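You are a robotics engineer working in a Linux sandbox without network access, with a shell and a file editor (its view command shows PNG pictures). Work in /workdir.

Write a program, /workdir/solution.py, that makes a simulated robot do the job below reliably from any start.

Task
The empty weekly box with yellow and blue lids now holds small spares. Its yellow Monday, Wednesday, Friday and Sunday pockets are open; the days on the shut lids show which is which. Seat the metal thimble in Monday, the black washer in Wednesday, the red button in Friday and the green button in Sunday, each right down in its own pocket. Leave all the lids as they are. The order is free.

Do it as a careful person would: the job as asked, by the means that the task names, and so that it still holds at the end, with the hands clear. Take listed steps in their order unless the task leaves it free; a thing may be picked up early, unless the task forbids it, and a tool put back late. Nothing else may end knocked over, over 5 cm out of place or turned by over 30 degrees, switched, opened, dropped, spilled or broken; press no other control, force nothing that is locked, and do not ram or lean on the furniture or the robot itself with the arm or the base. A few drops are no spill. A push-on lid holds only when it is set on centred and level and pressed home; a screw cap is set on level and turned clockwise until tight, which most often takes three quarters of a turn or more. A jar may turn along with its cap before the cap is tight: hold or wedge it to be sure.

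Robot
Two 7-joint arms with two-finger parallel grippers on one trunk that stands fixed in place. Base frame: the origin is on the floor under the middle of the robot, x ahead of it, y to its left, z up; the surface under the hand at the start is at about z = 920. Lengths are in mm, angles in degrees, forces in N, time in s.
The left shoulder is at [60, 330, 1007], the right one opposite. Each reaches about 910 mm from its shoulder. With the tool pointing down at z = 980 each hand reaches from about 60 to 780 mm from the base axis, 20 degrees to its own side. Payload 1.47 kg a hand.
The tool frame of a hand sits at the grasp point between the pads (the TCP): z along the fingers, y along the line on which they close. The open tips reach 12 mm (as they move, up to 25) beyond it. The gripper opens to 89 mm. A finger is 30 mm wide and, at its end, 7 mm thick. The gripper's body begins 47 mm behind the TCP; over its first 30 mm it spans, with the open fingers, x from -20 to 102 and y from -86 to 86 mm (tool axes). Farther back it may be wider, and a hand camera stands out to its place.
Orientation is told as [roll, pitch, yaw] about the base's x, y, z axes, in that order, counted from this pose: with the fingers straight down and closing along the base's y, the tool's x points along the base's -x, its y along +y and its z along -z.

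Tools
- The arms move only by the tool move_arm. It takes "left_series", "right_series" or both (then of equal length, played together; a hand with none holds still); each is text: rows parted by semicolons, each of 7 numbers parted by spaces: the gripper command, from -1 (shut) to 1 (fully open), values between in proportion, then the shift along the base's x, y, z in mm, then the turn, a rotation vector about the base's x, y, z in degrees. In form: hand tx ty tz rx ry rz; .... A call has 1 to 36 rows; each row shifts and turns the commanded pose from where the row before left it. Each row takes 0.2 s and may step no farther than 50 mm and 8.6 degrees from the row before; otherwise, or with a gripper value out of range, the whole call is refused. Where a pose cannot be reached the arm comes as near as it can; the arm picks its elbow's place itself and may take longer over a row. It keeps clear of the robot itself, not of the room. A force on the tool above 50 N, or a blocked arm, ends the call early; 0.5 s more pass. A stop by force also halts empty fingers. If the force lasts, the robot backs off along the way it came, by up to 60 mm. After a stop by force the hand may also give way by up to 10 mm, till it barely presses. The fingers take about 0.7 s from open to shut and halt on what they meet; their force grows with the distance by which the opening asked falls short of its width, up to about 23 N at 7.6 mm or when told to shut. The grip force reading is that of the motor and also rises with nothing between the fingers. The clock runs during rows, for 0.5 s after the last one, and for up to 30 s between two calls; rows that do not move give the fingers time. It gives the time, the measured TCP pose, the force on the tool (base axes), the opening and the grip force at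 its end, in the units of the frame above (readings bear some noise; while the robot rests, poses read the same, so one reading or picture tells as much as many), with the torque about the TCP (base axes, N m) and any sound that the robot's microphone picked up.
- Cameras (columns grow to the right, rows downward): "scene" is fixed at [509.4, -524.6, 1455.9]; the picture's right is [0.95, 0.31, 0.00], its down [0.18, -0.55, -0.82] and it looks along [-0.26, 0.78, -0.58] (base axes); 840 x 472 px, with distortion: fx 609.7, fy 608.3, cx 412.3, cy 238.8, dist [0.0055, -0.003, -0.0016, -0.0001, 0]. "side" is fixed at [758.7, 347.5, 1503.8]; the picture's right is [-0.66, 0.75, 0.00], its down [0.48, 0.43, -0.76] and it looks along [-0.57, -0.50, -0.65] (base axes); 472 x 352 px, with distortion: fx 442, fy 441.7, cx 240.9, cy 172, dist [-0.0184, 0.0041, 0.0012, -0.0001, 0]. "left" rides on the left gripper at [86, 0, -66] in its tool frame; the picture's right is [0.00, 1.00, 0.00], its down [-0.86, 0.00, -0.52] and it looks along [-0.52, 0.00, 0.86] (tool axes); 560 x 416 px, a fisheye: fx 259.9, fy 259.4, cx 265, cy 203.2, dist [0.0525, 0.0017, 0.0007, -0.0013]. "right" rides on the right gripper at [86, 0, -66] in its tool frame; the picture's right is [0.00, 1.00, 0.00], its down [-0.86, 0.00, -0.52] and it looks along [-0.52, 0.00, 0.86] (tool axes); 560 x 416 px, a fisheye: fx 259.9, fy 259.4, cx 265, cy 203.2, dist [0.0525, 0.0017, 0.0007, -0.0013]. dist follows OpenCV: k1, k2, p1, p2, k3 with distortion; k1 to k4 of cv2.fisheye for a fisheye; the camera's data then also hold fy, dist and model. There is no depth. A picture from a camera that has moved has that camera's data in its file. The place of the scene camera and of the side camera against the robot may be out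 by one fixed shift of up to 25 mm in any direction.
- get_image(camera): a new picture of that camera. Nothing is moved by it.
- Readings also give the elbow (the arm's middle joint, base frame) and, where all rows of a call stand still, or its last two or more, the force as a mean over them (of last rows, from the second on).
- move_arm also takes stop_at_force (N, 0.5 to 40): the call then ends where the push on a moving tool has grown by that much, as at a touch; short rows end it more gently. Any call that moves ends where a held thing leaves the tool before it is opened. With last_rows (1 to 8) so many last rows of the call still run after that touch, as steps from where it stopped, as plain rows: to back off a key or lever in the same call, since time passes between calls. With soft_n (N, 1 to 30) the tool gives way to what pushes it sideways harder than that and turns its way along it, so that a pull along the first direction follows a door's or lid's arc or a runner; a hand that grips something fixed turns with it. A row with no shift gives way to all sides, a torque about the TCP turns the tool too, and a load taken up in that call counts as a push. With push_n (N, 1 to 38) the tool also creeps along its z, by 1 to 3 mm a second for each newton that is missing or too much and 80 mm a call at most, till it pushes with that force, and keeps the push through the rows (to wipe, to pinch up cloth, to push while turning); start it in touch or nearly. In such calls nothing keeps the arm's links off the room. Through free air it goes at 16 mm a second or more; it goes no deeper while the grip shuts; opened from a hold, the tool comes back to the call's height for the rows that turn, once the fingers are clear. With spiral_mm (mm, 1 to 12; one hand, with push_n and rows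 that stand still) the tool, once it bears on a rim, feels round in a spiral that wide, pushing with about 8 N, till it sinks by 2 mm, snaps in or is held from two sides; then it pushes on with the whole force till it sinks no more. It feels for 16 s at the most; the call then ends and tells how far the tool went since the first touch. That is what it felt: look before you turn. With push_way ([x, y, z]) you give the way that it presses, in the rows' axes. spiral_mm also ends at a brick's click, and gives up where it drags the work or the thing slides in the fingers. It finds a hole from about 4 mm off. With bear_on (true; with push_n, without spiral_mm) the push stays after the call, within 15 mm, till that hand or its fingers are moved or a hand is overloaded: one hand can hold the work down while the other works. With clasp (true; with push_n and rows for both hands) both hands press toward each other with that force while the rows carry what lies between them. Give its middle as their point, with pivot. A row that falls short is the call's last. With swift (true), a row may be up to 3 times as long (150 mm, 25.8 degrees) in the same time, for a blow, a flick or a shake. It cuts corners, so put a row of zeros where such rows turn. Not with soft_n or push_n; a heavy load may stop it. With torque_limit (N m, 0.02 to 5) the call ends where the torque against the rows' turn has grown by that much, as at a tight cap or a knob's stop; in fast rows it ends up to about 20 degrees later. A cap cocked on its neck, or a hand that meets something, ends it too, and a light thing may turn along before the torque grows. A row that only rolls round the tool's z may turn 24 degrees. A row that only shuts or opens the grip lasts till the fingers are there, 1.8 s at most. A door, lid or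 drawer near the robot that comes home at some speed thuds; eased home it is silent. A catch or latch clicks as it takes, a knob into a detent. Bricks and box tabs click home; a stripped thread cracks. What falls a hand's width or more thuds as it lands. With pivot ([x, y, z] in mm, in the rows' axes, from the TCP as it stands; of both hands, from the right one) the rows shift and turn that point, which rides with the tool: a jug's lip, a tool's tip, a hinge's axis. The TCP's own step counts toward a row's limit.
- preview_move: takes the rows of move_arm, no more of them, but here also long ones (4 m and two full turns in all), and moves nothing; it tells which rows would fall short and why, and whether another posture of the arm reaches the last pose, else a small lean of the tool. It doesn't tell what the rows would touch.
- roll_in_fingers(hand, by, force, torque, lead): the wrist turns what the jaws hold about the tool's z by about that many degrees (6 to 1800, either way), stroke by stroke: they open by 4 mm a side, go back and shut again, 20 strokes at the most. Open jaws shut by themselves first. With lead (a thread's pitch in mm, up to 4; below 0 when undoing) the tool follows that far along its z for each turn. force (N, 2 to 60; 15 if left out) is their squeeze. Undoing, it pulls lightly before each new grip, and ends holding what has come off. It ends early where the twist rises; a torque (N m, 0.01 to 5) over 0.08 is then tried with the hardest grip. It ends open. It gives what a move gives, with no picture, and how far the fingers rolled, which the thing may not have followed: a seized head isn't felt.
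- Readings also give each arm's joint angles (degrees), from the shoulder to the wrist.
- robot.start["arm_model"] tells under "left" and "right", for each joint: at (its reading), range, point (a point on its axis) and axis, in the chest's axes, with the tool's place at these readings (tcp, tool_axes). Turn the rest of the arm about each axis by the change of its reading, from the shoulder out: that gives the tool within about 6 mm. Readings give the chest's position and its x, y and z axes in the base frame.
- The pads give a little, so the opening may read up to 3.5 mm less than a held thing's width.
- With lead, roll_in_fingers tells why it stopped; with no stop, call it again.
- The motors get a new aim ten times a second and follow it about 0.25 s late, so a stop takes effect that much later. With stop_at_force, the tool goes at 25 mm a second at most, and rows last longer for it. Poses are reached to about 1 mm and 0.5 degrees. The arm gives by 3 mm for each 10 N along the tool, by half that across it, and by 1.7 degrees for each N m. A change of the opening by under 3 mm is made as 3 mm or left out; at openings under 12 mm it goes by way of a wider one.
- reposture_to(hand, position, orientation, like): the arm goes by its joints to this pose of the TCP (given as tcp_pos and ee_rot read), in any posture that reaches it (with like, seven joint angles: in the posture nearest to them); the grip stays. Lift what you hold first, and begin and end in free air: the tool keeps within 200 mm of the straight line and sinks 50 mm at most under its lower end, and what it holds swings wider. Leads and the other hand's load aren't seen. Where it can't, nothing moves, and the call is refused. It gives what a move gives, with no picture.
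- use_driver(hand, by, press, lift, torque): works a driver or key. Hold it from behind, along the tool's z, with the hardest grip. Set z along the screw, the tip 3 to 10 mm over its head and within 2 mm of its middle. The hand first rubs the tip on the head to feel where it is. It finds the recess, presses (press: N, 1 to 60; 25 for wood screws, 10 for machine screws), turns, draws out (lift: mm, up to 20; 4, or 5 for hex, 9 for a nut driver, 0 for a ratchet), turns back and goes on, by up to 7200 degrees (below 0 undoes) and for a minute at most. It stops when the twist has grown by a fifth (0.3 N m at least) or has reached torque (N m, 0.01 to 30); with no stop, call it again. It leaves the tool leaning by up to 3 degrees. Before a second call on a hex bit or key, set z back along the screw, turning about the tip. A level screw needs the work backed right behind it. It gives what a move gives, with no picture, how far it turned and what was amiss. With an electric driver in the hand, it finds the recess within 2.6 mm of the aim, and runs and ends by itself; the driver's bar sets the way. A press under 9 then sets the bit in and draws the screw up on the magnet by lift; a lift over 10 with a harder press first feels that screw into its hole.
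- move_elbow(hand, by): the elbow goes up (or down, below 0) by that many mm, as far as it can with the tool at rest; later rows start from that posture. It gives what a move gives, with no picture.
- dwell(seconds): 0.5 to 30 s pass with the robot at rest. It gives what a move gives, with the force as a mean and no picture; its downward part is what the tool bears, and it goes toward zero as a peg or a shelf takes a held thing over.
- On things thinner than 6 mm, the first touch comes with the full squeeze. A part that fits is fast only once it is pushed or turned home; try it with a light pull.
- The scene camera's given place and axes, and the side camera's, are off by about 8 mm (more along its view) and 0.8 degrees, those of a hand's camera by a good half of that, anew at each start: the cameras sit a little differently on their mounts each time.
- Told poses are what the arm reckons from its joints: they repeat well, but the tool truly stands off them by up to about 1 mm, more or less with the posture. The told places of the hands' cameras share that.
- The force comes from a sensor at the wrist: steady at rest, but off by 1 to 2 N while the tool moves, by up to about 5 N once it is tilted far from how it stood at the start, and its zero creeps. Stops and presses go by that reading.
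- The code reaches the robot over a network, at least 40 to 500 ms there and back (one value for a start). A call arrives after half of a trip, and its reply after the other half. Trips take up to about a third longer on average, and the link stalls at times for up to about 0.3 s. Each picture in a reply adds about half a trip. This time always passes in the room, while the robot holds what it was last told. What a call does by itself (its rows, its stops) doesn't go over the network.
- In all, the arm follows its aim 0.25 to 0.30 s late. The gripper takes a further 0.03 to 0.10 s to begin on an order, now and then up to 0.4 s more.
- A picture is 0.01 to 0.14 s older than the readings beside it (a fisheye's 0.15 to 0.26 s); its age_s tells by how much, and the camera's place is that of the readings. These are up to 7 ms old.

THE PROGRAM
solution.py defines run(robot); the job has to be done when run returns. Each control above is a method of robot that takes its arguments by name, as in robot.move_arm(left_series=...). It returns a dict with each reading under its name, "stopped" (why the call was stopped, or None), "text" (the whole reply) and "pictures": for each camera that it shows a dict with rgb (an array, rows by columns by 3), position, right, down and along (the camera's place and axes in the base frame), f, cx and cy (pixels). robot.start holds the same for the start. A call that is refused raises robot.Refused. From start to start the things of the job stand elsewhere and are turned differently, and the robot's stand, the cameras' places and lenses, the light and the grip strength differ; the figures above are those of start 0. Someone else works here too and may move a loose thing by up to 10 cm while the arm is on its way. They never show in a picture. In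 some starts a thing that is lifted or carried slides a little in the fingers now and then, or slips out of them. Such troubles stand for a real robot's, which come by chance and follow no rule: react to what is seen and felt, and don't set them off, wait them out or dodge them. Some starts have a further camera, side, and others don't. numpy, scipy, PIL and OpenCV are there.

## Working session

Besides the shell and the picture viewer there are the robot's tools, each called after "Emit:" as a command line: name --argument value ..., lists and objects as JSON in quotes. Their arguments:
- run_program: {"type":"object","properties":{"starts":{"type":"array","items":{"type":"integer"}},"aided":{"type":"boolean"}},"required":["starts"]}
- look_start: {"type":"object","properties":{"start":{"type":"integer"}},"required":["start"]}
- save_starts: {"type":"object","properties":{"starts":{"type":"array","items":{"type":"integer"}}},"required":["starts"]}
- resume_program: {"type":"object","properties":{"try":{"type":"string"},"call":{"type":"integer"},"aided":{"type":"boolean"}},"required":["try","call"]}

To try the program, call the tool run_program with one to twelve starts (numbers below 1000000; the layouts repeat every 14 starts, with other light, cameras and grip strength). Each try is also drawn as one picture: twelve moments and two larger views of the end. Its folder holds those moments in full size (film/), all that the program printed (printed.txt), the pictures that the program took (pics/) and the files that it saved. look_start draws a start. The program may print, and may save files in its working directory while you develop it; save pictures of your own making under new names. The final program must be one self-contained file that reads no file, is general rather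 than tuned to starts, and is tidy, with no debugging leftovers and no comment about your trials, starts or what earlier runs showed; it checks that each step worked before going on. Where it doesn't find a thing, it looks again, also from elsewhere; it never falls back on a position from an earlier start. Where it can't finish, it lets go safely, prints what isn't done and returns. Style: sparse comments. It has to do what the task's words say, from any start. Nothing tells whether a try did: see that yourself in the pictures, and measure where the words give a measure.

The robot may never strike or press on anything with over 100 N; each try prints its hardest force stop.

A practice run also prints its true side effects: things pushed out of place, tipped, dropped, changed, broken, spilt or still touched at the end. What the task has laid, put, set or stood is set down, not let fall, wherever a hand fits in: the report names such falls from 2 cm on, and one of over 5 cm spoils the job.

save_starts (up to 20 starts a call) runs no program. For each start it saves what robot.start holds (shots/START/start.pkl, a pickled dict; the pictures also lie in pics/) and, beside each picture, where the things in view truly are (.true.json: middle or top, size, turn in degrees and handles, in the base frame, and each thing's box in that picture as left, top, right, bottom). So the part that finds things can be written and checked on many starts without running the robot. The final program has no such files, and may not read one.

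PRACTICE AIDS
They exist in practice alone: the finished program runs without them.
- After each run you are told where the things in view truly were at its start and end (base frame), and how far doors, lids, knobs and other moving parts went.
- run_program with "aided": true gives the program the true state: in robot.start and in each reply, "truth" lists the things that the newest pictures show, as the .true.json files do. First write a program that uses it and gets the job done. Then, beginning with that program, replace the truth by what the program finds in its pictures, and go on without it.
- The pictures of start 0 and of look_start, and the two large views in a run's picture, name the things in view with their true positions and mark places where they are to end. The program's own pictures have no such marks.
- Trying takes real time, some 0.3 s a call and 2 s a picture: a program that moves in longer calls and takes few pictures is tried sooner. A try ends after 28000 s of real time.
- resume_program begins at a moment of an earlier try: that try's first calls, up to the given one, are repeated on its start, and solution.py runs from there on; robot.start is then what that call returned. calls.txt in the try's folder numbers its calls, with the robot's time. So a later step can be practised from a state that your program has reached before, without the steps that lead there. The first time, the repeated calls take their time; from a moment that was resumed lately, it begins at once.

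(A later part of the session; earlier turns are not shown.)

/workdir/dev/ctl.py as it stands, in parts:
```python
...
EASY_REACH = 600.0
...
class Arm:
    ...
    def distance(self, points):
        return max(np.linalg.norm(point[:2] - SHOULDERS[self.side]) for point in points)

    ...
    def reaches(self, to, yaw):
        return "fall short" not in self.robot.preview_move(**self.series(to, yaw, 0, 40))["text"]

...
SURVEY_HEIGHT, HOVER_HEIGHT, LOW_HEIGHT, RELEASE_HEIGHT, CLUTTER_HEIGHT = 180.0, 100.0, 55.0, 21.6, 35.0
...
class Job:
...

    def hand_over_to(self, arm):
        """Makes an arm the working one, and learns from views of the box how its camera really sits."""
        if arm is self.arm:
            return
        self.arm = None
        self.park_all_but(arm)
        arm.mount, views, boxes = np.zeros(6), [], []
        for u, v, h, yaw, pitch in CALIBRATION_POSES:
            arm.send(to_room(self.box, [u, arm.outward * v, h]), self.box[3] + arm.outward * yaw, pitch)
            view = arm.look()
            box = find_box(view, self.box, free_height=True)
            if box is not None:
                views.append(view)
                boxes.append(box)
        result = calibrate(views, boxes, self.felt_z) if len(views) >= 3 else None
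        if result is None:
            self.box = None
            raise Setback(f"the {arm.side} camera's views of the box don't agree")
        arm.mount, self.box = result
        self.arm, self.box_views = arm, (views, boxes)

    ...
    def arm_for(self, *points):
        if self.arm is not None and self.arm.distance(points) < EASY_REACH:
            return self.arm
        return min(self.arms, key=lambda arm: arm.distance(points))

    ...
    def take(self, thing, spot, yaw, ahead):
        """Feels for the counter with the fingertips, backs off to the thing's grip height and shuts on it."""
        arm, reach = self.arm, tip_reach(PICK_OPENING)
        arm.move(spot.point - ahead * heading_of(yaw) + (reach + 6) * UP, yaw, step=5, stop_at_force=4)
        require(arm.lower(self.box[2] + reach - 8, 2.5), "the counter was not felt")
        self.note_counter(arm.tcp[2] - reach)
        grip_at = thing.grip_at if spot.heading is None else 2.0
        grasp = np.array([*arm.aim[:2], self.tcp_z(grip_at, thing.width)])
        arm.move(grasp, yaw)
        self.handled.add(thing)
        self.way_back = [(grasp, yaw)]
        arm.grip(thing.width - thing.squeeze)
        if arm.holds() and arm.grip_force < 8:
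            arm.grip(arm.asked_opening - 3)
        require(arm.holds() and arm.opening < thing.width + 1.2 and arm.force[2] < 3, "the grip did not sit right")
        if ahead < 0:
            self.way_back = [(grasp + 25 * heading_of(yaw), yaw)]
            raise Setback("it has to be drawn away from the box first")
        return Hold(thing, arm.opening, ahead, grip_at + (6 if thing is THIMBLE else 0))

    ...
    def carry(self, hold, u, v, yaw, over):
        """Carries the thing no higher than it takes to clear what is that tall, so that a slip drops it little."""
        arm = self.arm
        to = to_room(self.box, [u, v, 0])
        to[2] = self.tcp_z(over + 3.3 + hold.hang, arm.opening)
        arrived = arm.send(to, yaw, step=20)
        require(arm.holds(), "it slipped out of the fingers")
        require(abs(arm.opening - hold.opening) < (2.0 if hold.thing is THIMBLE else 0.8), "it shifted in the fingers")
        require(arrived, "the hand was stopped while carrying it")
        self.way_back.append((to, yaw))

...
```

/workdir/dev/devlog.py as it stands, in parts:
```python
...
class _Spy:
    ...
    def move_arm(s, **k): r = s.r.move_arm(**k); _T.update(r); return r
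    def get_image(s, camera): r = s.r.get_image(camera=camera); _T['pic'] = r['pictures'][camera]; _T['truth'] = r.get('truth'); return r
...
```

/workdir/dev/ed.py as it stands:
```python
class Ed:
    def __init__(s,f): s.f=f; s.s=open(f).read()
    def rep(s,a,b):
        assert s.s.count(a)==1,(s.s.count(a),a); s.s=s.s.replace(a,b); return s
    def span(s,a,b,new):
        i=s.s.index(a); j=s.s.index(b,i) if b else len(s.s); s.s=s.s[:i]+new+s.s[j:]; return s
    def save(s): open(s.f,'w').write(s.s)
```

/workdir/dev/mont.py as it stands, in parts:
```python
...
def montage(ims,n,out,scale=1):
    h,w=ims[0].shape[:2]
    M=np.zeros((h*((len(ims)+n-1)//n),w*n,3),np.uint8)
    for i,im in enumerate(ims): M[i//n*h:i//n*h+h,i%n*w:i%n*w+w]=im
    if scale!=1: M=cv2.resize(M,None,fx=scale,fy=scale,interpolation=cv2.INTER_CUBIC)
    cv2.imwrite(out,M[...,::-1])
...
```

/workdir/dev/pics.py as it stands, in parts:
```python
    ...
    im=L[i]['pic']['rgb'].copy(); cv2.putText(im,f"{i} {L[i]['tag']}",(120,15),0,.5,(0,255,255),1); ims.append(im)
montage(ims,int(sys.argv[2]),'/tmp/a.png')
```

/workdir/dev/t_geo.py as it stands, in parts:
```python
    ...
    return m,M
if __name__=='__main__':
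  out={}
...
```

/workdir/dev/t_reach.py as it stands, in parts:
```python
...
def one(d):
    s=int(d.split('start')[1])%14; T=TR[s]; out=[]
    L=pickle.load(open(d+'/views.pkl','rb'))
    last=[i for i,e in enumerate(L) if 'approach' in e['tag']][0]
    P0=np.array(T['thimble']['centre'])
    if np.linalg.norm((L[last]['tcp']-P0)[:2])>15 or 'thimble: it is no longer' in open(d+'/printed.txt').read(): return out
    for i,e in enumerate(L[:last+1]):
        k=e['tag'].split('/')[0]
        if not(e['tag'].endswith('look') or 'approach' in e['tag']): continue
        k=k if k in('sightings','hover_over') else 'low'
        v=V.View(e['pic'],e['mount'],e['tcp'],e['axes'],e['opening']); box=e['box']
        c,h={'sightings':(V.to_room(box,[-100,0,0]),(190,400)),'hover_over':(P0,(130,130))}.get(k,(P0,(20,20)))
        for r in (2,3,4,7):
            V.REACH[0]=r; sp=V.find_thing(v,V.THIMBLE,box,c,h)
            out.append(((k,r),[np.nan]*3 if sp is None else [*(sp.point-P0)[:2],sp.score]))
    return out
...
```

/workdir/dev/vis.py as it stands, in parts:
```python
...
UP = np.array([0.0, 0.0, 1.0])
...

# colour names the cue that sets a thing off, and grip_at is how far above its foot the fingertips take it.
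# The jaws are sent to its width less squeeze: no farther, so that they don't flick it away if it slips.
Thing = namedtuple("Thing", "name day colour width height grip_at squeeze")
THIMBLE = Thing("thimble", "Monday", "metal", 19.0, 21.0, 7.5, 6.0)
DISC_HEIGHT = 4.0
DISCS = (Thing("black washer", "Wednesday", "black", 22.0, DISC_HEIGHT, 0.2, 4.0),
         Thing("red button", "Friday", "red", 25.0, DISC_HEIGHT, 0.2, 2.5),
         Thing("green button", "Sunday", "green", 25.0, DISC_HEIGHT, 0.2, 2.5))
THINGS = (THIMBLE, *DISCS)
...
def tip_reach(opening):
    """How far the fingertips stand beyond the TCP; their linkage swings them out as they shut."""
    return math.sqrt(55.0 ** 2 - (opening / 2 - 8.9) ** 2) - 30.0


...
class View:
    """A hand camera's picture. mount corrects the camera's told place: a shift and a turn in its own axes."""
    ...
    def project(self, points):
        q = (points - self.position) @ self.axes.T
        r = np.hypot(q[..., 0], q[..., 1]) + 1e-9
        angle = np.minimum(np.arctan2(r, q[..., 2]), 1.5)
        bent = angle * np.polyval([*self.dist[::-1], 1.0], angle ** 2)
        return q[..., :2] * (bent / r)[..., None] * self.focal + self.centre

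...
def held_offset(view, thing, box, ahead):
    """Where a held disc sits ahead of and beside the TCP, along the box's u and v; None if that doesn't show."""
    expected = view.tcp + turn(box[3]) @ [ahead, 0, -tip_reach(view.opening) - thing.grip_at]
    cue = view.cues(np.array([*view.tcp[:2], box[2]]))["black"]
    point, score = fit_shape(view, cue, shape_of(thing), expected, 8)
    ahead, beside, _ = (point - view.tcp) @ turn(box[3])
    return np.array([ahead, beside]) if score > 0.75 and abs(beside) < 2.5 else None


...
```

```bash
cd /workdir/runs; for d in 017*; do echo $d; grep -h "DROP\|STATE\|SETBACK\|grip take" $d/out.txt | grep -v "on purpose" | sed 's/grip take.* w / w /; s/array//g; s/SETBACK <run_path>.//' | cut -c1-150; done
```

```text
017_start4201
 w 16.4 gf 16.1 
DROP thimble rise at [-79.  96.]
STATE thimble False [(([-76.3, 118. ,   7.1]), 'yaw', -13.0, 'tilt', 97, [914.0, 943.0])] pic 10
 w 18.9 gf 17.7 
DROP thimble cross at [-41.1  96. ]
STATE thimble False [(([-60.6,  98.7,   9. ]), 'yaw', -26.0, 'tilt', 0, [920.0, 941.0])] pic 16
 w 16.4 gf 16.2 
STATE thimble True [(([-29.5,  98.6,  11. ]), 'yaw', -26.0, 'tilt', 0, [922.0, 943.0])] pic 22
 w 22.0 gf 8.8 
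DROP black washer cross at [-54.   30.7]
STATE black washer False [(([-54.8,  36.7,   0.8]), 'yaw', 63.0, 'tilt', 0, [920.0, 924.0])] pic 28
 w 21.7 gf 10.1 
DROP black washer cross at [-28.2  30.8]
STATE black washer False [(([-32.9,  32.5,  11. ]), 'yaw', 66.0, 'tilt', 55, [918.0, 945.0])] pic 34
NotFound: it was not found
Setback: there is no room for the fingers round it
Setback: there is no room for the fingers round it
Setback: there is no room for the fingers round it
Setback: there is no room for the fingers round it
Setback: there is no room for the fingers round it
Setback: there is no room for the fingers round it
 w 24.5 gf 16.8 
DROP green button cross at [-29.1 -97.8]
STATE green button True [(([-16.5, -99.2,   3.7]), 'yaw', 59.0, 'tilt', 0, [922.0, 926.0])] pic 73
STATE black washer False [(([-31.5,  31.9,  11.7]), 'yaw', 66.0, 'tilt', 55, [918.0, 945.0])] pic 75
NotFound: it was not found
 w 24.5 gf 17.6 
DROP red button cross at [-30.2 -33.5]
STATE red button True [(([-26. , -31.7,   3.6]), 'yaw', 27.0, 'tilt', 0, [922.0, 926.0])] pic 101
017_start4605
 w 16.3 gf 18.3 
DROP thimble rise at [-79.1  96. ]
STATE thimble False [(([-78.7,  94.2,   9.8]), 'yaw', -40.0, 'tilt', 0, [920.0, 941.0])] pic 10
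 w 16.3 gf 16.7 
DROP thimble cross at [-52.5  96. ]
STATE thimble False [(([-57.9,  88.7,   9.6]), 'yaw', -71.0, 'tilt', 0, [920.0, 941.0])] pic 16
 w 16.3 gf 17.2 
STATE thimble True [(([-26.2,  96.4,  11.8]), 'yaw', -67.0, 'tilt', 0, [922.0, 943.0])] pic 22
 w 21.6 gf 8.8 
DROP black washer cross at [-37.9  31.5]
STATE black washer True [(([-42.5,  31.2,  19.4]), 'yaw', -99.0, 'tilt', 0, [938.0, 942.0])] pic 32
 w 24.8 gf 17.7 
DROP red button cross at [-43.5 -34. ]
STATE red button False [(([-46.9, -36.6,  10.5]), 'yaw', 39.0, 'tilt', 64, [916.0, 946.0])] pic 38
NotFound: it was not found
 w 24.3 gf 17.4 
DROP green button cross at [-35.3 -98. ]
STATE green button False [(([-35.7, -98.2,  13.6]), 'yaw', -87.0, 'tilt', 71, [920.0, 948.0])] pic 60
NotFound: it was not found
STATE red button False [(([-46.9, -37.2,  10.6]), 'yaw', 39.0, 'tilt', 64, [916.0, 946.0])] pic 78
NotFound: it was not found
STATE green button False [(([-35.6, -96.8,  13.7]), 'yaw', -87.0, 'tilt', 71, [920.0, 948.0])] pic 96
NotFound: it was not found
017_start4807
 w 16.5 gf 18.2 
DROP thimble rise at [-79.   95.9]
STATE thimble False [(([-99.4,  85.7,   9.2]), 'yaw', 133.0, 'tilt', 0, [920.0, 941.0])] pic 10
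Setback: it is no longer where it was seen
STATE thimble False [(([-115. ,    0.6,    9.1]), 'yaw', 132.0, 'tilt', 0, [920.0, 941.0])] pic 15
 w 16.5 gf 16.9 
DROP thimble cross at [-35.  96.]
STATE thimble False [(([-13.7,  99.6,  12.4]), 'yaw', 45.0, 'tilt', 177, [921.0, 944.0])] pic 21
NotFound: it was not found
 w 22.0 gf 11.0 
DROP black washer cross at [-43.  32.]
STATE black washer False [(([-48.6,  31.4,  10.6]), 'yaw', -90.0, 'tilt', 91, [916.0, 946.0])] pic 39
NotFound: it was not found
 w 24.4 gf 17.3 
DROP red button cross at [-33.4 -32.8]
STATE red button True [(([-25.1, -34.1,   3.6]), 'yaw', -99.0, 'tilt', 0, [922.0, 926.0])] pic 70
 w 22.0 gf 0.1 STOP stopped in row 2 (right hand): the force on the tool passed its limit 
Setback: the grip did not sit right
STATE green button False [(([ -15.3, -143.3,    1.7]), 'yaw', -82.0, 'tilt', 0, [920.0, 924.0])] pic 75
 w 24.4 gf 18.1 
DROP green button cross at [-37.3 -96. ]
STATE green button True [(([-21.1, -97.3,   3.6]), 'yaw', 7.0, 'tilt', 0, [922.0, 926.0])] pic 80
STATE thimble False [(([-14. ,  97.7,  12.5]), 'yaw', 45.0, 'tilt', 177, [921.0, 944.0])] pic 82
NotFound: it was not found
STATE black washer False [(([-47.8,  31.7,  10.5]), 'yaw', -90.0, 'tilt', 91, [916.0, 946.0])] pic 106
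NotFound: it was not found
017_start4908
 w 16.3 gf 19.4 
DROP thimble rise at [-79.2  95.7]
STATE thimble False [(([-88.3,  93.8,   8.7]), 'yaw', -13.0, 'tilt', 0, [920.0, 941.0])] pic 10
 w 16.3 gf 17.6 
DROP thimble cross at [-36.4  96. ]
STATE thimble False [(([-26.5,  92.2,   9.1]), 'yaw', 139.0, 'tilt', 97, [919.0, 942.0])] pic 16
NotFound: it was not found
 w 21.7 gf 9.4 
DROP black washer cross at [-40.9  30.9]
STATE black washer False [(([-45.8,  31.2,  11.3]), 'yaw', -147.0, 'tilt', 76, [918.0, 944.0])] pic 34
NotFound: it was not found
 w 24.3 gf 4.8 STOP stopped in row 2 (left hand): the held thing left the tool; the comman
 w 24.3 gf 17.7 
DROP red button cross at [-50.  -31.8]
STATE red button False [(([-56.2, -35. ,   1. ]), 'yaw', 45.0, 'tilt', 0, [920.0, 924.0])] pic 52
 w 24.3 gf 17.9 
DROP red button cross at [-48.1 -33.2]
STATE red button False [(([-68.9, -32.2,   1.2]), 'yaw', 16.0, 'tilt', 0, [920.0, 924.0])] pic 58
 w 24.9 gf 18.4 
STATE red button True [(([-24.2, -31.9,   2.9]), 'yaw', 15.0, 'tilt', 0, [922.0, 926.0])] pic 64
 w 24.3 gf 18.0 
DROP green button cross at [-42.  -96.7]
STATE green button False [(([-68.9, -96.3,   1.1]), 'yaw', -66.0, 'tilt', 180, [920.0, 924.0])] pic 70
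 w 23.9 gf 17.5 
DROP green button cross at [-43.8 -96.8]
STATE green button False [(([-70.3, -93.4,   1.1]), 'yaw', -137.0, 'tilt', 0, [920.0, 924.0])] pic 76
 w 24.3 gf 17.9 
STATE green button True [(([-22.9, -96.8,   3. ]), 'yaw', -136.0, 'tilt', 0, [922.0, 926.0])] pic 82
STATE thimble False [(([-26.4,  92.4,   9. ]), 'yaw', 139.0, 'tilt', 97, [918.0, 942.0])] pic 84
NotFound: it was not found
STATE black washer False [(([-45.6,  31.3,  10.2]), 'yaw', -147.0, 'tilt', 76, [918.0, 944.0])] pic 99
NotFound: it was not found
017_start5312
 w 16.6 gf 6.3 
 w 16.6 gf 20.6 
DROP thimble cross at [-50.9  96. ]
STATE thimble False [(([-56.8, 108.9,   9.8]), 'yaw', -79.0, 'tilt', 0, [920.0, 941.0])] pic 10
 w 16.6 gf 6.7 
 w 16.6 gf 21.6 
DROP thimble rise at [-79.  96.]
STATE thimble False [(([-68.4,  82.5,   7.7]), 'yaw', -175.0, 'tilt', 97, [916.0, 941.0])] pic 18
Setback: it is no longer where it was seen
STATE thimble False [(([-68.4,  82.5,   7.8]), 'yaw', -175.0, 'tilt', 97, [916.0, 941.0])] pic 37
Setback: it is no longer where it was seen
STATE thimble False [(([-68.4,  82. ,   7.7]), 'yaw', -175.0, 'tilt', 97, [916.0, 941.0])] pic 44
Setback: it is no longer where it was seen
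STATE thimble False [(([-68.3,  82.9,   7.6]), 'yaw', -175.0, 'tilt', 97, [916.0, 941.0])] pic 49
Setback: it is no longer where it was seen
STATE thimble False [(([-68.7,  83.1,   7.7]), 'yaw', -175.0, 'tilt', 97, [916.0, 941.0])] pic 88
 w 22.0 gf 6.8 
 w 22.0 gf 12.8 
DROP black washer cross at [-38.7  33.5]
STATE black washer True [(([-23.6,  34.7,   3.8]), 'yaw', 122.0, 'tilt', 180, [922.0, 926.0])] pic 93
 w 24.5 gf 3.4 
 w 24.1 gf 19.7 
DROP red button cross at [-51.6 -31.9]
STATE red button False [(([-48.6, -35.5,  10.6]), 'yaw', -23.0, 'tilt', 62, [916.0, 946.0])] pic 99
NotFound: it was not found
 w 24.5 gf 3.6 
 w 24.5 gf 20.3 
DROP green button cross at [-54.6 -94.9]
STATE green button False [(([-55.2, -91.3,   1.9]), 'yaw', 133.0, 'tilt', 0, [920.0, 924.0])] pic 117
 w 24.5 gf 4.0 
 w 24.5 gf 20.6 
DROP green button cross at [-45.6 -95.1]
STATE green button False [(([-46.4, -93.9,  12.2]), 'yaw', 85.0, 'tilt', 77, [915.0, 949.0])] pic 123
NotFound: it was not found
STATE thimble False [(([-60.5,  87.5,   8.2]), 'yaw', -158.0, 'tilt', 97, [914.0, 942.0])] pic 137
Setback: it is no longer where it was seen
STATE thimble False [(([-60.6,  87.3,   8.2]), 'yaw', -158.0, 'tilt', 97, [914.0, 942.0])] pic 142
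 w 23.8 gf 21.6 
Setback: the grip did not sit right
STATE thimble False [(([-60. ,  89.4,   7.8]), 'yaw', -157.0, 'tilt', 97, [914.0, 942.0])] pic 147
Setback: it is no longer where it was seen
STATE thimble False [(([-60.6,  89.6,   7.8]), 'yaw', -157.0, 'tilt', 97, [914.0, 942.0])] pic 152
Setback: it is no longer where it was seen
STATE thimble False [(([-60.3,  89.6,   7.8]), 'yaw', -157.0, 'tilt', 97, [914.0, 942.0])] pic 157
Setback: it is no longer where it was seen
STATE thimble False [(([-60.5,  89.3,   7.8]), 'yaw', -157.0, 'tilt', 97, [914.0, 942.0])] pic 162
 w 23.8 gf 21.6 
Setback: the grip did not sit right
STATE thimble False [(([-61.1,  94.6,   7.8]), 'yaw', -154.0, 'tilt', 97, [914.0, 942.0])] pic 167
STATE red button False [(([-48.7, -35.8,  10.9]), 'yaw', -23.0, 'tilt', 62, [916.0, 946.0])] pic 169
NotFound: it was not found
STATE green button False [(([-46.6, -93.9,  11.6]), 'yaw', 85.0, 'tilt', 77, [915.0, 949.0])] pic 183
NotFound: it was not found
```

```bash
cd /workdir/runs; grep -n -B26 -A3 "passed its limit" 017_start4807/out.txt | grep -v "find_thing.*None)$\|fit_box" | cut -c1-200; echo; grep -n -B12 -m1 "no room" 017_start4201/out.txt | cut -c1-220
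```

```text
424-STATE red button True [(array([-25.1, -34.1,   3.6]), 'yaw', -99.0, 'tilt', 0, [922.0, 926.0])] pic 70
425-sightings hover_over r 245.1 [ 480.8 -109.2 1100. ] err [-0.2  0.6 -0.4] yaw -0.2 F [0.8 0.4 0.3] w 88.7 gf 0.1 
426-  PIC 71 sightings/look
428-    find_box [541.4 -50.7 920.4  -0. ]
429-    find_thing ('green button', (array([ 535.9, -193.9,  920.4]), 1.0, None))
430-hover_over fetch r 247.0 [ 536.  -194.6 1020.1] err [ 0.1 -0.7 -0.3] yaw -0.0 F [0.5 0.6 0.1] w 37.7 gf 0.1 
431-  PIC 72 hover_over/look
433-    find_box [541.5 -50.4 920.4  -0.1]
434-    find_thing ('green button', (array([ 536.4, -193.4,  920.4]), 1.0, None))
435-    grips [[-90.06785880694008, 6.0], [-90.06785880694008, 9.0], [-75.06785880694008, 6.0], [-105.06785880694008, 6.0]]
436-move approach r 250.6 [ 536.2 -186.9 1020.8] err [-0.2  0.5  0.4] yaw -90.1 F [0.  0.3 0.3] w 37.7 gf 0.0 
437-move approach r 253.3 [ 536.3 -187.2  975.5] err [-0.1  0.2  0.1] yaw -90.1 F [0.4 0.2 0.1] w 37.7 gf 0.1 
438-  PIC 73 fetch/approach
441-    find_thing ('green button', (array([ 535.9, -193.9,  920.4]), 1.0, None))
444-    find_thing ('green button', (array([ 536.4, -193.4,  920.4]), 1.0, None))
445-    way_is_clear True
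446-move take r 255.5 [ 536.1 -186.8  950.8] err [-0.3  0.6  0.3] yaw -90.1 F [0.6 0.2 0. ] w 37.7 gf 0.1 
447-lower take r 257.9 [ 536.  -187.   944.4] err [-0.3  0.1  7.9] yaw None F [0.6 0.3 0.8] w 37.7 gf 0.8 STOP stopped in row 9 (right hand): the force on the tool changed by as muc
448-    calibrate (4, (array([ 4.3,  2.8, -3.6, -0. ,  0.4, -0.1]), array([541.4, -50.5, 920.3,  -0.1])))
449-move take r 259.2 [ 536.1 -187.   945.6] err [0.1 0.  0.2] yaw -90.1 F [0.6 0.6 0.3] w 37.7 gf 0.1 
450:grip take r 260.4 [ 537.8 -186.7  949.1] err [1.8 0.3 3.6] yaw None F [ 1.2 -0.2  3.6] w 22.0 gf 0.1 STOP stopped in row 2 (right hand): the force on the tool passed its limit 
451-SETBACK <run_path>.Setback: the grip did not sit right
452-grip back_off r 261.7 [ 537.  -187.1  948.1] err [-0.8 -0.4 -1. ] yaw None F [ 1.3 -0.1  2.7] w 38.0 gf 0.0 
453-rise back_off r 263.1 [ 536.7 -186.8 1018.7] err [-0.7  0.1 -1.3] yaw None F [0.2 0.6 0.1] w 38.0 gf 0.0 

370-SETBACK <run_path>.NotFound: it was not found
371-sightings hover_over r 275.3 [ 429.6   -9.8 1100.5] err [ 0.3  0.1 -0.4] yaw 0.3 F [-0.5 -0.7  0.4] w 88.9 gf 0.1 
372-  PIC 57 sightings/look
373-    fit_box [489.3  51.6 920.9   0.3]
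374-    find_box [489.3  51.6 920.9   0.3]
375-    find_thing ('red button', (array([340.3, 172. , 920.9]), 0.98, None))
376-hover_over fetch r 277.9 [ 369.9  112.3 1046.9] err [ 29.6 -59.7  26. ] yaw 0.3 F [-0.2 -0.7  0. ] w 37.4 gf 0.0 STOP None
377-  PIC 58 hover_over/look
378-    fit_box [489.3  51.5 920.9   0.3]
379-    find_box [489.3  51.5 920.9   0.3]
380-    find_thing ('red button', (array([340.8, 171.7, 920.9]), 0.98, None))
381-    grips [[0.29329564024537996, 6.0], [15.29329564024538, 6.0], [-14.70670435975462, 6.0], [30.29329564024538, 6.0]]
382:SETBACK <run_path>.Setback: there is no room for the fingers round it
```

```bash
cd /workdir; grep -n " 259.2 s\| 260.4 s" runs/017_start4807/calls.txt; grep -n "yaw -90\|yaw -89" -A1 runs/015_start4807/out.txt | grep "take\|back" | cut -c1-200; grep -h "grip take" runs/01[345]*/out.txt | sed 's/.*err \(.*\) yaw None/\1/' | sed 's/\[/ /g; s/\]/ /g' | awk '{print $3, $7, $9, $11}' | sort -k2 -n | tail -12
cat > solution.py <<'E'
def run(robot):
    def mv(w, rows, **k):
        g = max(2*w/88.8-1, -1)
        r = robot.move_arm(right_series=";".join(f"{g:.4f} {a} {b} {c} 0 0 0" for a,b,c in rows), **k)
        print(w, r['time_s'], r['right_tcp_pos'], r['right_ee_rot'], r['right_force'], r['right_wrist_torque'], 'w', r['right_width'], 'gf', r['right_finger_force'], r['stopped'])
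        return r
    for w in (38, 34.5, 31, 27.5):
        mv(w, [(0,0,0)]*2)
    robot.get_image(camera='right')
    mv(22.5, [(0,0,0)]*2)
    robot.get_image(camera='right')
E
```

```text
213:213 259.2 s move_arm
214:214 260.4 s move_arm
283:move take r 168.1 [ 536.  -188.8  950.7] err [ 0.5 -0.3  0.1] yaw -89.8 F [0.3 0.4 0.4] w 37.7 gf 0.0 
284-lower take r 170.5 [ 536.  -188.9  944.3] err [ 0.2 -0.2  7.7] yaw None F [0.5 0.2 0.9] w 37.7 gf 0.1 STOP stopped in row 9 (right hand): the force on the tool changed by as muc
286:move take r 171.6 [ 535.8 -188.9  945.6] err [-0.2  0.   0.3] yaw -89.8 F [0.3 0.5 0.4] w 37.7 gf 0.2 
287-grip take r 172.8 [ 536.6 -188.3  947.8] err [0.7 0.6 2.3] yaw None F [1.2 0.  4.7] w 23.2 gf 26.1 
289:back_off _b r 173.8 [ 536.2 -188.6  945.4] err [0.2 0.3 0.1] yaw -89.8 F [1.1 0.5 1.9] w 24.4 gf 17.8 STOP stopped in row 2 (right hand): the held thing left the tool; the comma
290-grip back_off r 175.0 [ 536.2 -188.5  945.4] err [0.  0.1 0. ] yaw None F [0.7 0.5 0.1] w 38.3 gf 0.1 
323:move take r 192.7 [ 536.6 -188.8  950. ] err [-0.8  0.1 -0.4] yaw -89.9 F [0.7 0.2 0.4] w 38.0 gf 0.0 
324-lower take r 195.0 [ 536.7 -188.6  944.4] err [-0.3  0.2  8. ] yaw None F [0.7 0.2 1. ] w 38.0 gf 0.0 STOP stopped in row 9 (right hand): the force on the tool changed by as muc
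326:move take r 196.1 [ 536.7 -188.9  945.8] err [ 0.  -0.3  0.4] yaw -89.9 F [0.4 0.8 0.4] w 38.0 gf 0.1 
327-grip take r 197.5 [ 536.6 -188.8  945.8] err [-0.1 -0.1  0.2] yaw None F [0.3 0.8 0.3] w 24.4 gf 17.5 
-0.1 0.5 24.4 18.4
0.3 0.5 24.5 18.2
-0. 0.6 24.5 18.1
-0.1 0.6 24.5 17.1
0. 0.6 24.8 17.4
0.1 0.6 22.0 10.2
0.1 0.6 24.5 17.7
-0.1 0.9 24.5 17.5
0.3 1. 24.5 3.4
0.9 2.6 24.5 3.9
1.7 4.5 23.6 26.4
2.3 4.7 23.2 26.1
```

Emit:
resume_program --try "017_start4807" --call 213 --aided true

```text
start 4807: the program ran to its end; ended at 265 s after 7 calls; force stops 0; side effects: button is still touched; picture: runs/018_start4807/film.png
truly, at the start (base frame, mm): thimble middle [571.0, 131.0, 930.0], turned 142.0 degrees; monday morning cell top [519.0, 46.0, 922.0], turned -90.0 degrees; tap washer middle [470.0, -78.0, 922.0], turned -113.0 degrees; wednesday morning cell top [519.0, -18.0, 922.0], turned -90.0 degrees; red coat button middle [408.0, 32.0, 922.0], turned -80.0 degrees; friday morning cell top [519.0, -82.0, 922.0], turned -90.0 degrees; green coat button middle [535.0, -193.0, 922.0], turned -85.0 degrees; sunday morning cell top [519.0, -146.0, 922.0], turned -90.0 degrees; bottle cork middle [430.0, -270.0, 937.0], turned -90.0 degrees; monday morning lid middle [535.0, 46.0, 960.0], turned to 85.0 degrees (shut 0.0, open 85.0); sunday morning lid middle [535.0, -146.0, 960.0], turned to 85.0 degrees (shut 0.0, open 85.0); saturday morning lid middle [516.0, -114.0, 939.0], turned to -0.0 degrees (shut 0.0, open 85.0); friday morning lid middle [535.0, -82.0, 960.0], turned to 85.0 degrees (shut 0.0, open 85.0); tuesday morning lid middle [517.0, 14.0, 939.0], turned to -0.0 degrees (shut 0.0, open 85.0); wednesday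 morning lid middle [535.0, -18.0, 960.0], turned to 85.0 degrees (shut 0.0, open 85.0); monday evening lid middle [564.0, 46.0, 939.0], turned to -0.0 degrees (shut 0.0, open 85.0)
truly, at the end (base frame, mm): thimble middle [527.0, 48.0, 933.0], turned 45.0 degrees; monday morning cell top [519.0, 46.0, 922.0], turned -90.0 degrees; tap washer middle [493.0, -19.0, 931.0], turned -90.0 degrees; wednesday morning cell top [519.0, -18.0, 922.0], turned -90.0 degrees; red coat button middle [516.0, -84.0, 924.0], turned -99.0 degrees; friday morning cell top [519.0, -82.0, 922.0], turned -90.0 degrees; green coat button middle [536.0, -193.0, 922.0], turned -85.0 degrees; sunday morning cell top [519.0, -146.0, 922.0], turned -90.0 degrees; sunday morning lid middle [535.0, -146.0, 960.0], turned to 85.0 degrees (shut 0.0, open 85.0); sunday evening lid middle [563.0, -146.0, 939.0], turned to -0.0 degrees (shut 0.0, open 85.0); saturday morning lid middle [516.0, -114.0, 939.0], turned to -0.0 degrees (shut 0.0, open 85.0); saturday evening lid middle [563.0, -114.0, 939.0], turned to -0.0 degrees (shut 0.0, open 85.0); friday morning lid middle [535.0, -82.0, 960.0], turned to 85.0 degrees (shut 0.0, open 85.0); friday evening lid middle [563.0, -82.0, 939.0], turned to -0.0 degrees (shut 0.0, open 85.0); brass pestle middle [622.0, -288.0, 936.0], turned 179.0 degrees; bottle cork middle [430.0, -270.0, 937.0], turned -90.0 degrees
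truly, parts that move: monday morning lid turns from 0 (shut) to 85 (open) degrees: 85 at the start, 85 to 85 on the way, 85 at the end; sunday morning lid turns from 0 (shut) to 85 (open) degrees: 85 at the start, 85 to 85 on the way, 85 at the end; saturday morning lid turns from 0 (shut) to 85 (open) degrees: -0 at the start, -0 to -0 on the way, -0 at the end; friday morning lid turns from 0 (shut) to 85 (open) degrees: 85 at the start, 85 to 85 on the way, 85 at the end; tuesday morning lid turns from 0 (shut) to 85 (open) degrees: -0 at the start, -0 to -0 on the way, -0 at the end; wednesday morning lid turns from 0 (shut) to 85 (open) degrees: 85 at the start, 85 to 85 on the way, 85 at the end; monday evening lid turns from 0 (shut) to 85 (open) degrees: -0 at the start, -0 to -0 on the way, -0 at the end; tuesday evening lid turns from 0 (shut) to 85 (open) degrees: -0 at the start, -0 to -0 on the way, -0 at the end
38 260.2 [536.1, -186.9, 945.6] [0.3, 0.0, -90.1] [0.4, 0.8, 0.3] [-0.11, 0.07, 0.0] w 37.7 gf 0.1 None
34.5 261.2 [536.2, -186.8, 945.7] [-0.2, -0.2, -90.1] [0.4, 0.5, 0.1] [-0.07, 0.06, 0.01] w 34.5 gf 0.0 None
31 262.2 [536.2, -186.9, 945.7] [-0.2, -0.2, -90.1] [0.4, 0.6, 0.1] [-0.08, 0.05, 0.01] w 30.4 gf 0.1 None
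27.5 263.2 [536.2, -186.9, 945.7] [-0.2, -0.2, -90.1] [0.5, 0.5, 0.2] [-0.06, 0.08, 0.01] w 27.5 gf 0.1 None
22.5 264.9 [536.2, -186.9, 945.7] [-0.2, -0.2, -90.1] [0.6, 0.7, 0.1] [-0.09, 0.08, 0.01] w 24.4 gf 18.3 None
```

```bash
cd /workdir; cat > solution.py <<'E'
def run(robot):
    def mv(ws, d=0, say=True):
        rows=[f"{max(2*w/88.8-1, -1):.4f} 0 0 {d if i==0 else 0} 0 0 0" for i,w in enumerate(ws+[ws[-1]])]
        r = robot.move_arm(right_series=";".join(rows))
        if say: print(ws, r['time_s'], r['right_tcp_pos'][2], r['right_force'][2], 'w', r['right_width'], 'gf', r['right_finger_force'], (r['stopped'] or '')[:90])
        return r
    z0 = robot.start['right_tcp_pos'][2]
    for dz in (0.5, 0, -0.5, -1.0):
        for ws in ([34.2, 30.3, 26.4, 22.5], [30, 22.5], [22.5]):
            r = mv([38], 0, False)
            r = mv([38], 5, False)
            r = mv([38], z0 + dz - r['right_tcp_pos'][2], False)
            print('dz', round(r['right_tcp_pos'][2] - z0, 1), end=' ')
            mv(ws)
E
```

```text
(no output)
```

Emit:
resume_program --try "017_start4807" --call 213 --aided true

```text
start 4807: the program ran to its end; ended at 319 s after 48 calls; force stops 0; side effects: button is still touched; picture: runs/019_start4807/film.png
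truly, at the start (base frame, mm): thimble middle [571.0, 131.0, 930.0], turned 142.0 degrees; monday morning cell top [519.0, 46.0, 922.0], turned -90.0 degrees; tap washer middle [470.0, -78.0, 922.0], turned -113.0 degrees; wednesday morning cell top [519.0, -18.0, 922.0], turned -90.0 degrees; red coat button middle [408.0, 32.0, 922.0], turned -80.0 degrees; friday morning cell top [519.0, -82.0, 922.0], turned -90.0 degrees; green coat button middle [535.0, -193.0, 922.0], turned -85.0 degrees; sunday morning cell top [519.0, -146.0, 922.0], turned -90.0 degrees; bottle cork middle [430.0, -270.0, 937.0], turned -90.0 degrees; monday morning lid middle [535.0, 46.0, 960.0], turned to 85.0 degrees (shut 0.0, open 85.0); sunday morning lid middle [535.0, -146.0, 960.0], turned to 85.0 degrees (shut 0.0, open 85.0); saturday morning lid middle [516.0, -114.0, 939.0], turned to -0.0 degrees (shut 0.0, open 85.0); friday morning lid middle [535.0, -82.0, 960.0], turned to 85.0 degrees (shut 0.0, open 85.0); tuesday morning lid middle [517.0, 14.0, 939.0], turned to -0.0 degrees (shut 0.0, open 85.0); wednesday morning lid middle [535.0, -18.0, 960.0], turned to 85.0 degrees (shut 0.0, open 85.0); monday evening lid middle [564.0, 46.0, 939.0], turned to -0.0 degrees (shut 0.0, open 85.0)
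truly, at the end (base frame, mm): thimble middle [527.0, 48.0, 933.0], turned 45.0 degrees; monday morning cell top [519.0, 46.0, 922.0], turned -90.0 degrees; tap washer middle [493.0, -19.0, 931.0], turned -90.0 degrees; wednesday morning cell top [519.0, -18.0, 922.0], turned -90.0 degrees; red coat button middle [516.0, -84.0, 924.0], turned -99.0 degrees; friday morning cell top [519.0, -82.0, 922.0], turned -90.0 degrees; green coat button middle [537.0, -192.0, 922.0], turned -81.0 degrees; sunday morning cell top [519.0, -146.0, 922.0], turned -90.0 degrees; sunday morning lid middle [535.0, -146.0, 960.0], turned to 85.0 degrees (shut 0.0, open 85.0); sunday evening lid middle [563.0, -146.0, 939.0], turned to -0.0 degrees (shut 0.0, open 85.0); saturday morning lid middle [516.0, -114.0, 939.0], turned to -0.0 degrees (shut 0.0, open 85.0); saturday evening lid middle [563.0, -114.0, 939.0], turned to -0.0 degrees (shut 0.0, open 85.0); friday morning lid middle [535.0, -82.0, 960.0], turned to 85.0 degrees (shut 0.0, open 85.0); friday evening lid middle [563.0, -82.0, 939.0], turned to -0.0 degrees (shut 0.0, open 85.0); brass pestle middle [622.0, -288.0, 936.0], turned 179.0 degrees; bottle cork middle [430.0, -270.0, 937.0], turned -90.0 degrees
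truly, parts that move: monday morning lid turns from 0 (shut) to 85 (open) degrees: 85 at the start, 85 to 85 on the way, 85 at the end; sunday morning lid turns from 0 (shut) to 85 (open) degrees: 85 at the start, 85 to 85 on the way, 85 at the end; saturday morning lid turns from 0 (shut) to 85 (open) degrees: -0 at the start, -0 to -0 on the way, -0 at the end; friday morning lid turns from 0 (shut) to 85 (open) degrees: 85 at the start, 85 to 85 on the way, 85 at the end; tuesday morning lid turns from 0 (shut) to 85 (open) degrees: -0 at the start, -0 to -0 on the way, -0 at the end; wednesday morning lid turns from 0 (shut) to 85 (open) degrees: 85 at the start, 85 to 85 on the way, 85 at the end; monday evening lid turns from 0 (shut) to 85 (open) degrees: -0 at the start, -0 to -0 on the way, -0 at the end; sunday evening lid turns from 0 (shut) to 85 (open) degrees: -0 at the start, -0 to -0 on the way, -0 at the end
dz 0.1 [34.2, 30.3, 26.4, 22.5] 263.9 948.8 5.7 w 22.0 gf 24.5 
dz 0.6 [30, 22.5] 269.4 945.9 -0.1 w 24.1 gf 17.1 
dz 1.2 [22.5] 273.8 947.6 2.5 w 23.2 gf 2.0 
dz 0.2 [34.2, 30.3, 26.4, 22.5] 279.7 949.1 2.3 w 24.1 gf 0.0 stopped in row 5 (right hand): the held thing left the tool; the commanded pose is now the
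dz -0.4 [30, 22.5] 284.8 945.4 0.5 w 24.4 gf 18.2 
dz -0.3 [22.5] 289.5 945.5 0.3 w 24.4 gf 17.8 
dz -0.9 [34.2, 30.3, 26.4, 22.5] 294.6 945.4 3.1 w 24.4 gf 17.5 
dz -0.5 [30, 22.5] 299.3 945.4 0.4 w 24.4 gf 17.7 
dz -0.4 [22.5] 304.4 945.6 0.4 w 24.4 gf 17.3 
dz -0.3 [34.2, 30.3, 26.4, 22.5] 309.5 945.7 -0.2 w 24.1 gf 17.4 
dz -0.7 [30, 22.5] 314.5 945.3 0.1 w 24.4 gf 17.3 
dz -0.9 [22.5] 319.1 945.4 0.3 w 24.4 gf 17.2
```

```bash
cd /workdir; cat > solution.py <<'E'
def run(robot):
    out=open('exp.txt','w')
    def mv(ws, d=0, **k):
        rows=[f"{max(2*w/88.8-1, -1):.4f} 0 0 {d if i==0 else 0} 0 0 0" for i,w in enumerate(ws+[ws[-1]])]
        return robot.move_arm(right_series=";".join(rows), **k)
    z0 = robot.start['right_tcp_pos'][2]
    for rep in range(5):
      for dz in (1.0, 0.5, 0, -0.5, -1.0, -1.5):
        for ws in ([22.5],):
            r = mv([38], 0)
            r = mv([38], 3)
            r = mv([38], z0 + dz - r['right_tcp_pos'][2])
            z=r['right_tcp_pos'][2]; f0=r['right_force'][2]
            r = mv(ws)
            print(dz, 'got', round(z - z0, 1), 'F0', f0, '-> dz', round(r['right_tcp_pos'][2]-z0,1), 'F', r['right_force'][2], 'w', r['right_width'], 'gf', r['right_finger_force'], (r['stopped'] or '')[30:70], file=out, flush=True)
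E
```

```text
(no output)
```

Emit:
resume_program --try "017_start4807" --call 213 --aided true

```text
start 4807: the program ran to its end; ended at 400 s after 120 calls; force stops 0; side effects: button is still touched; picture: runs/020_start4807/film.png
truly, at the start (base frame, mm): thimble middle [571.0, 131.0, 930.0], turned 142.0 degrees; monday morning cell top [519.0, 46.0, 922.0], turned -90.0 degrees; tap washer middle [470.0, -78.0, 922.0], turned -113.0 degrees; wednesday morning cell top [519.0, -18.0, 922.0], turned -90.0 degrees; red coat button middle [408.0, 32.0, 922.0], turned -80.0 degrees; friday morning cell top [519.0, -82.0, 922.0], turned -90.0 degrees; green coat button middle [535.0, -193.0, 922.0], turned -85.0 degrees; sunday morning cell top [519.0, -146.0, 922.0], turned -90.0 degrees; bottle cork middle [430.0, -270.0, 937.0], turned -90.0 degrees; monday morning lid middle [535.0, 46.0, 960.0], turned to 85.0 degrees (shut 0.0, open 85.0); sunday morning lid middle [535.0, -146.0, 960.0], turned to 85.0 degrees (shut 0.0, open 85.0); saturday morning lid middle [516.0, -114.0, 939.0], turned to -0.0 degrees (shut 0.0, open 85.0); friday morning lid middle [535.0, -82.0, 960.0], turned to 85.0 degrees (shut 0.0, open 85.0); tuesday morning lid middle [517.0, 14.0, 939.0], turned to -0.0 degrees (shut 0.0, open 85.0); wednesday morning lid middle [535.0, -18.0, 960.0], turned to 85.0 degrees (shut 0.0, open 85.0); monday evening lid middle [564.0, 46.0, 939.0], turned to -0.0 degrees (shut 0.0, open 85.0)
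truly, at the end (base frame, mm): thimble middle [527.0, 48.0, 933.0], turned 45.0 degrees; monday morning cell top [519.0, 46.0, 922.0], turned -90.0 degrees; tap washer middle [493.0, -19.0, 931.0], turned -90.0 degrees; wednesday morning cell top [519.0, -18.0, 922.0], turned -90.0 degrees; red coat button middle [516.0, -84.0, 924.0], turned -99.0 degrees; friday morning cell top [519.0, -82.0, 922.0], turned -90.0 degrees; green coat button middle [537.0, -194.0, 922.0], turned -99.0 degrees; sunday morning cell top [519.0, -146.0, 922.0], turned -90.0 degrees; sunday morning lid middle [535.0, -146.0, 960.0], turned to 85.0 degrees (shut 0.0, open 85.0); sunday evening lid middle [563.0, -146.0, 939.0], turned to -0.0 degrees (shut 0.0, open 85.0); saturday morning lid middle [516.0, -114.0, 939.0], turned to -0.0 degrees (shut 0.0, open 85.0); saturday evening lid middle [563.0, -114.0, 939.0], turned to -0.0 degrees (shut 0.0, open 85.0); friday morning lid middle [535.0, -82.0, 960.0], turned to 85.0 degrees (shut 0.0, open 85.0); friday evening lid middle [563.0, -82.0, 939.0], turned to -0.0 degrees (shut 0.0, open 85.0); brass pestle middle [622.0, -288.0, 936.0], turned 179.0 degrees; bottle cork middle [430.0, -270.0, 937.0], turned -90.0 degrees
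truly, parts that move: monday morning lid turns from 0 (shut) to 85 (open) degrees: 85 at the start, 85 to 85 on the way, 85 at the end; sunday morning lid turns from 0 (shut) to 85 (open) degrees: 85 at the start, 85 to 85 on the way, 85 at the end; saturday morning lid turns from 0 (shut) to 85 (open) degrees: -0 at the start, -0 to -0 on the way, -0 at the end; friday morning lid turns from 0 (shut) to 85 (open) degrees: 85 at the start, 85 to 85 on the way, 85 at the end; tuesday morning lid turns from 0 (shut) to 85 (open) degrees: -0 at the start, -0 to -0 on the way, -0 at the end; wednesday morning lid turns from 0 (shut) to 85 (open) degrees: 85 at the start, 85 to 85 on the way, 85 at the end; monday evening lid turns from 0 (shut) to 85 (open) degrees: -0 at the start, -0 to -0 on the way, -0 at the end; sunday evening lid turns from 0 (shut) to 85 (open) degrees: -0 at the start, -0 to -0 on the way, -0 at the end
```

```bash
sort -k3 -g /workdir/runs/020*/exp.txt
```

```text
-1.5 got -1.5 F0 0.2 -> dz -0.5 F 2.5 w 24.1 gf 17.6 
-1.0 got -1.3 F0 0.2 -> dz -0.5 F 2.2 w 24.1 gf 18.6 
-1.5 got -1.3 F0 0.7 -> dz -0.6 F 2.3 w 24.1 gf 17.5 
-1.5 got -1.3 F0 1.8 -> dz -0.5 F 2.6 w 24.4 gf 16.0 
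-1.0 got -1.2 F0 0.3 -> dz -0.4 F 2.5 w 24.1 gf 17.3 
-1.0 got -1.2 F0 0.6 -> dz -0.6 F 2.7 w 24.1 gf 17.4 
-1.5 got -1.2 F0 0.2 -> dz -0.5 F 2.5 w 24.1 gf 17.7 
-1.5 got -1.2 F0 0.3 -> dz -0.5 F 2.5 w 24.1 gf 17.8 
-0.5 got -0.9 F0 0.1 -> dz -0.4 F -0.2 w 24.1 gf 17.9 
-1.0 got -0.9 F0 0.0 -> dz -0.3 F 2.5 w 24.1 gf 17.4 
-1.0 got -0.9 F0 0.2 -> dz -0.4 F 2.3 w 24.4 gf 17.3 
-0.5 got -0.6 F0 -0.1 -> dz -0.4 F 0.0 w 24.1 gf 18.2 
-0.5 got -0.5 F0 -0.2 -> dz -0.3 F -0.4 w 24.1 gf 18.1 
0 got -0.5 F0 0.4 -> dz -0.2 F 0.4 w 24.4 gf 18.1 
-0.5 got -0.4 F0 -0.1 -> dz -0.2 F 0.0 w 24.1 gf 17.6 
0 got -0.4 F0 -0.3 -> dz -0.2 F -0.2 w 24.1 gf 17.5 
0.5 got -0.2 F0 0.1 -> dz -0.2 F 0.2 w 24.1 gf 1.8  the held thing left the tool; the comma
-0.5 got -0.1 F0 0.1 -> dz 0.0 F -0.1 w 24.4 gf 18.0 
0 got -0.1 F0 -0.4 -> dz -0.1 F -0.2 w 24.1 gf 17.9 
0 got 0.0 F0 0.1 -> dz 0.1 F 0.1 w 24.1 gf 17.9 
0 got 0.5 F0 -0.3 -> dz 0.6 F -0.2 w 24.1 gf 17.5 
0.5 got 0.5 F0 0.2 -> dz 0.5 F 0.2 w 24.1 gf 17.8 
1.0 got 0.5 F0 -0.3 -> dz 0.7 F 0.1 w 23.5 gf 3.3 
0.5 got 0.6 F0 -0.2 -> dz 0.5 F 0.0 w 23.5 gf 27.0 
1.0 got 0.8 F0 0.0 -> dz 3.2 F 5.7 w 22.9 gf 0.1 
1.0 got 1.1 F0 -0.2 -> dz 1.6 F 1.1 w 23.2 gf 2.2 
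1.0 got 1.2 F0 -0.4 -> dz 1.9 F 2.0 w 23.2 gf 2.1 
0.5 got 1.3 F0 0.1 -> dz 1.7 F 3.1 w 23.2 gf 0.8 
1.0 got 1.3 F0 0.2 -> dz 3.2 F 5.0 w 22.9 gf 0.3 
0.5 got 1.4 F0 0.2 -> dz 1.9 F 2.5 w 22.9 gf 0.3 
```

```bash
cd /workdir/dev && python3 - <<'E'
from ed import Ed
e=Ed('vis.py')
e.rep('''# colour names the cue that sets a thing off, and grip_at is how far above its foot the fingertips take it.
''','''# colour names the cue that sets a thing off. grip_at is how far above its foot the fingertips take it; below
# zero they brush the counter, which keeps them from riding up over a disc's rim.
''')
e.rep('DISC_HEIGHT, 0.2, 4.0)','DISC_HEIGHT, -0.7, 4.0)')
e.rep('"red", 25.0, DISC_HEIGHT, 0.2, 2.5)','"red", 25.0, DISC_HEIGHT, -0.7, 2.5)')
e.rep('"green", 25.0, DISC_HEIGHT, 0.2, 2.5)','"green", 25.0, DISC_HEIGHT, -0.7, 2.5)')
e.rep('-tip_reach(view.opening) - thing.grip_at]','-tip_reach(view.opening)]')
e.save()
e=Ed('ctl.py')
e.rep('arm.force[2] < 3,','arm.force[2] < 5,')
e.rep('grip_at + (6 if thing is THIMBLE else 0))','grip_at + 6 if thing is THIMBLE else 0)')
e.rep('''        if self.arm is not None and self.arm.distance(points) < EASY_REACH:
            return self.arm
''','''        arm = self.arm
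        if arm and arm.distance(points) < EASY_REACH and arm.reaches(points[0] + HOVER_HEIGHT * UP, self.box[3]):
            return arm
''')
e.save()
E
cat > lying.py <<'E'
import pickle,glob,numpy as np,cv2
from vis import *
def views(pat):
    for d in sorted(glob.glob('/workdir/runs/'+pat)):
        try: L=pickle.load(open(d+'/views.pkl','rb'))
        except Exception: continue
        for i,l in enumerate(L):
            if l['box'] is None or not l['truth']: continue
            yield d.split('/')[-1],i,l
def mk(l): return View(l['pic'],l['mount'],l['tcp'],l['axes'],l['opening'])
def tr(l,key):
    t=[t for t in l['truth'] if key in t['name']]
    return t[0] if t else None
def crop(v,p,half=30,size=150):
    c=v.project(np.array(p,float)); s=half*v.focal[0]/np.linalg.norm(np.array(p)-v.position)
    M=np.array([[size/2/s,0,size/2-c[0]*size/2/s],[0,size/2/s,size/2-c[1]*size/2/s]])
    return M
if __name__=='__main__':
    from mont import montage
    ims=[]; last=None
    for n,i,l in views('017*'):
        t=tr(l,'thimble')
        if not t or not 60<t['tilt']<120 or 'hand_over' in l['tag']: continue
        key=(n,tuple(t['centre']),tuple(np.round(l['tcp']/15)))
        if key==last or np.linalg.norm(l['tcp'][:2]-t['centre'][:2])>130: continue
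        last=key
        v=mk(l); im=cv2.warpAffine(l['pic']['rgb'],crop(v,t['centre']),(150,150),flags=cv2.INTER_CUBIC)
        cv2.putText(im,f"{n[-4:]} {i} h{l['tcp'][2]-920:.0f}",(2,10),0,.35,(0,0,255),1); ims.append(im)
    print(len(ims)); montage(ims[:55],11,'/tmp/a.png')
E
python3 lying.py
```

```text
103
```

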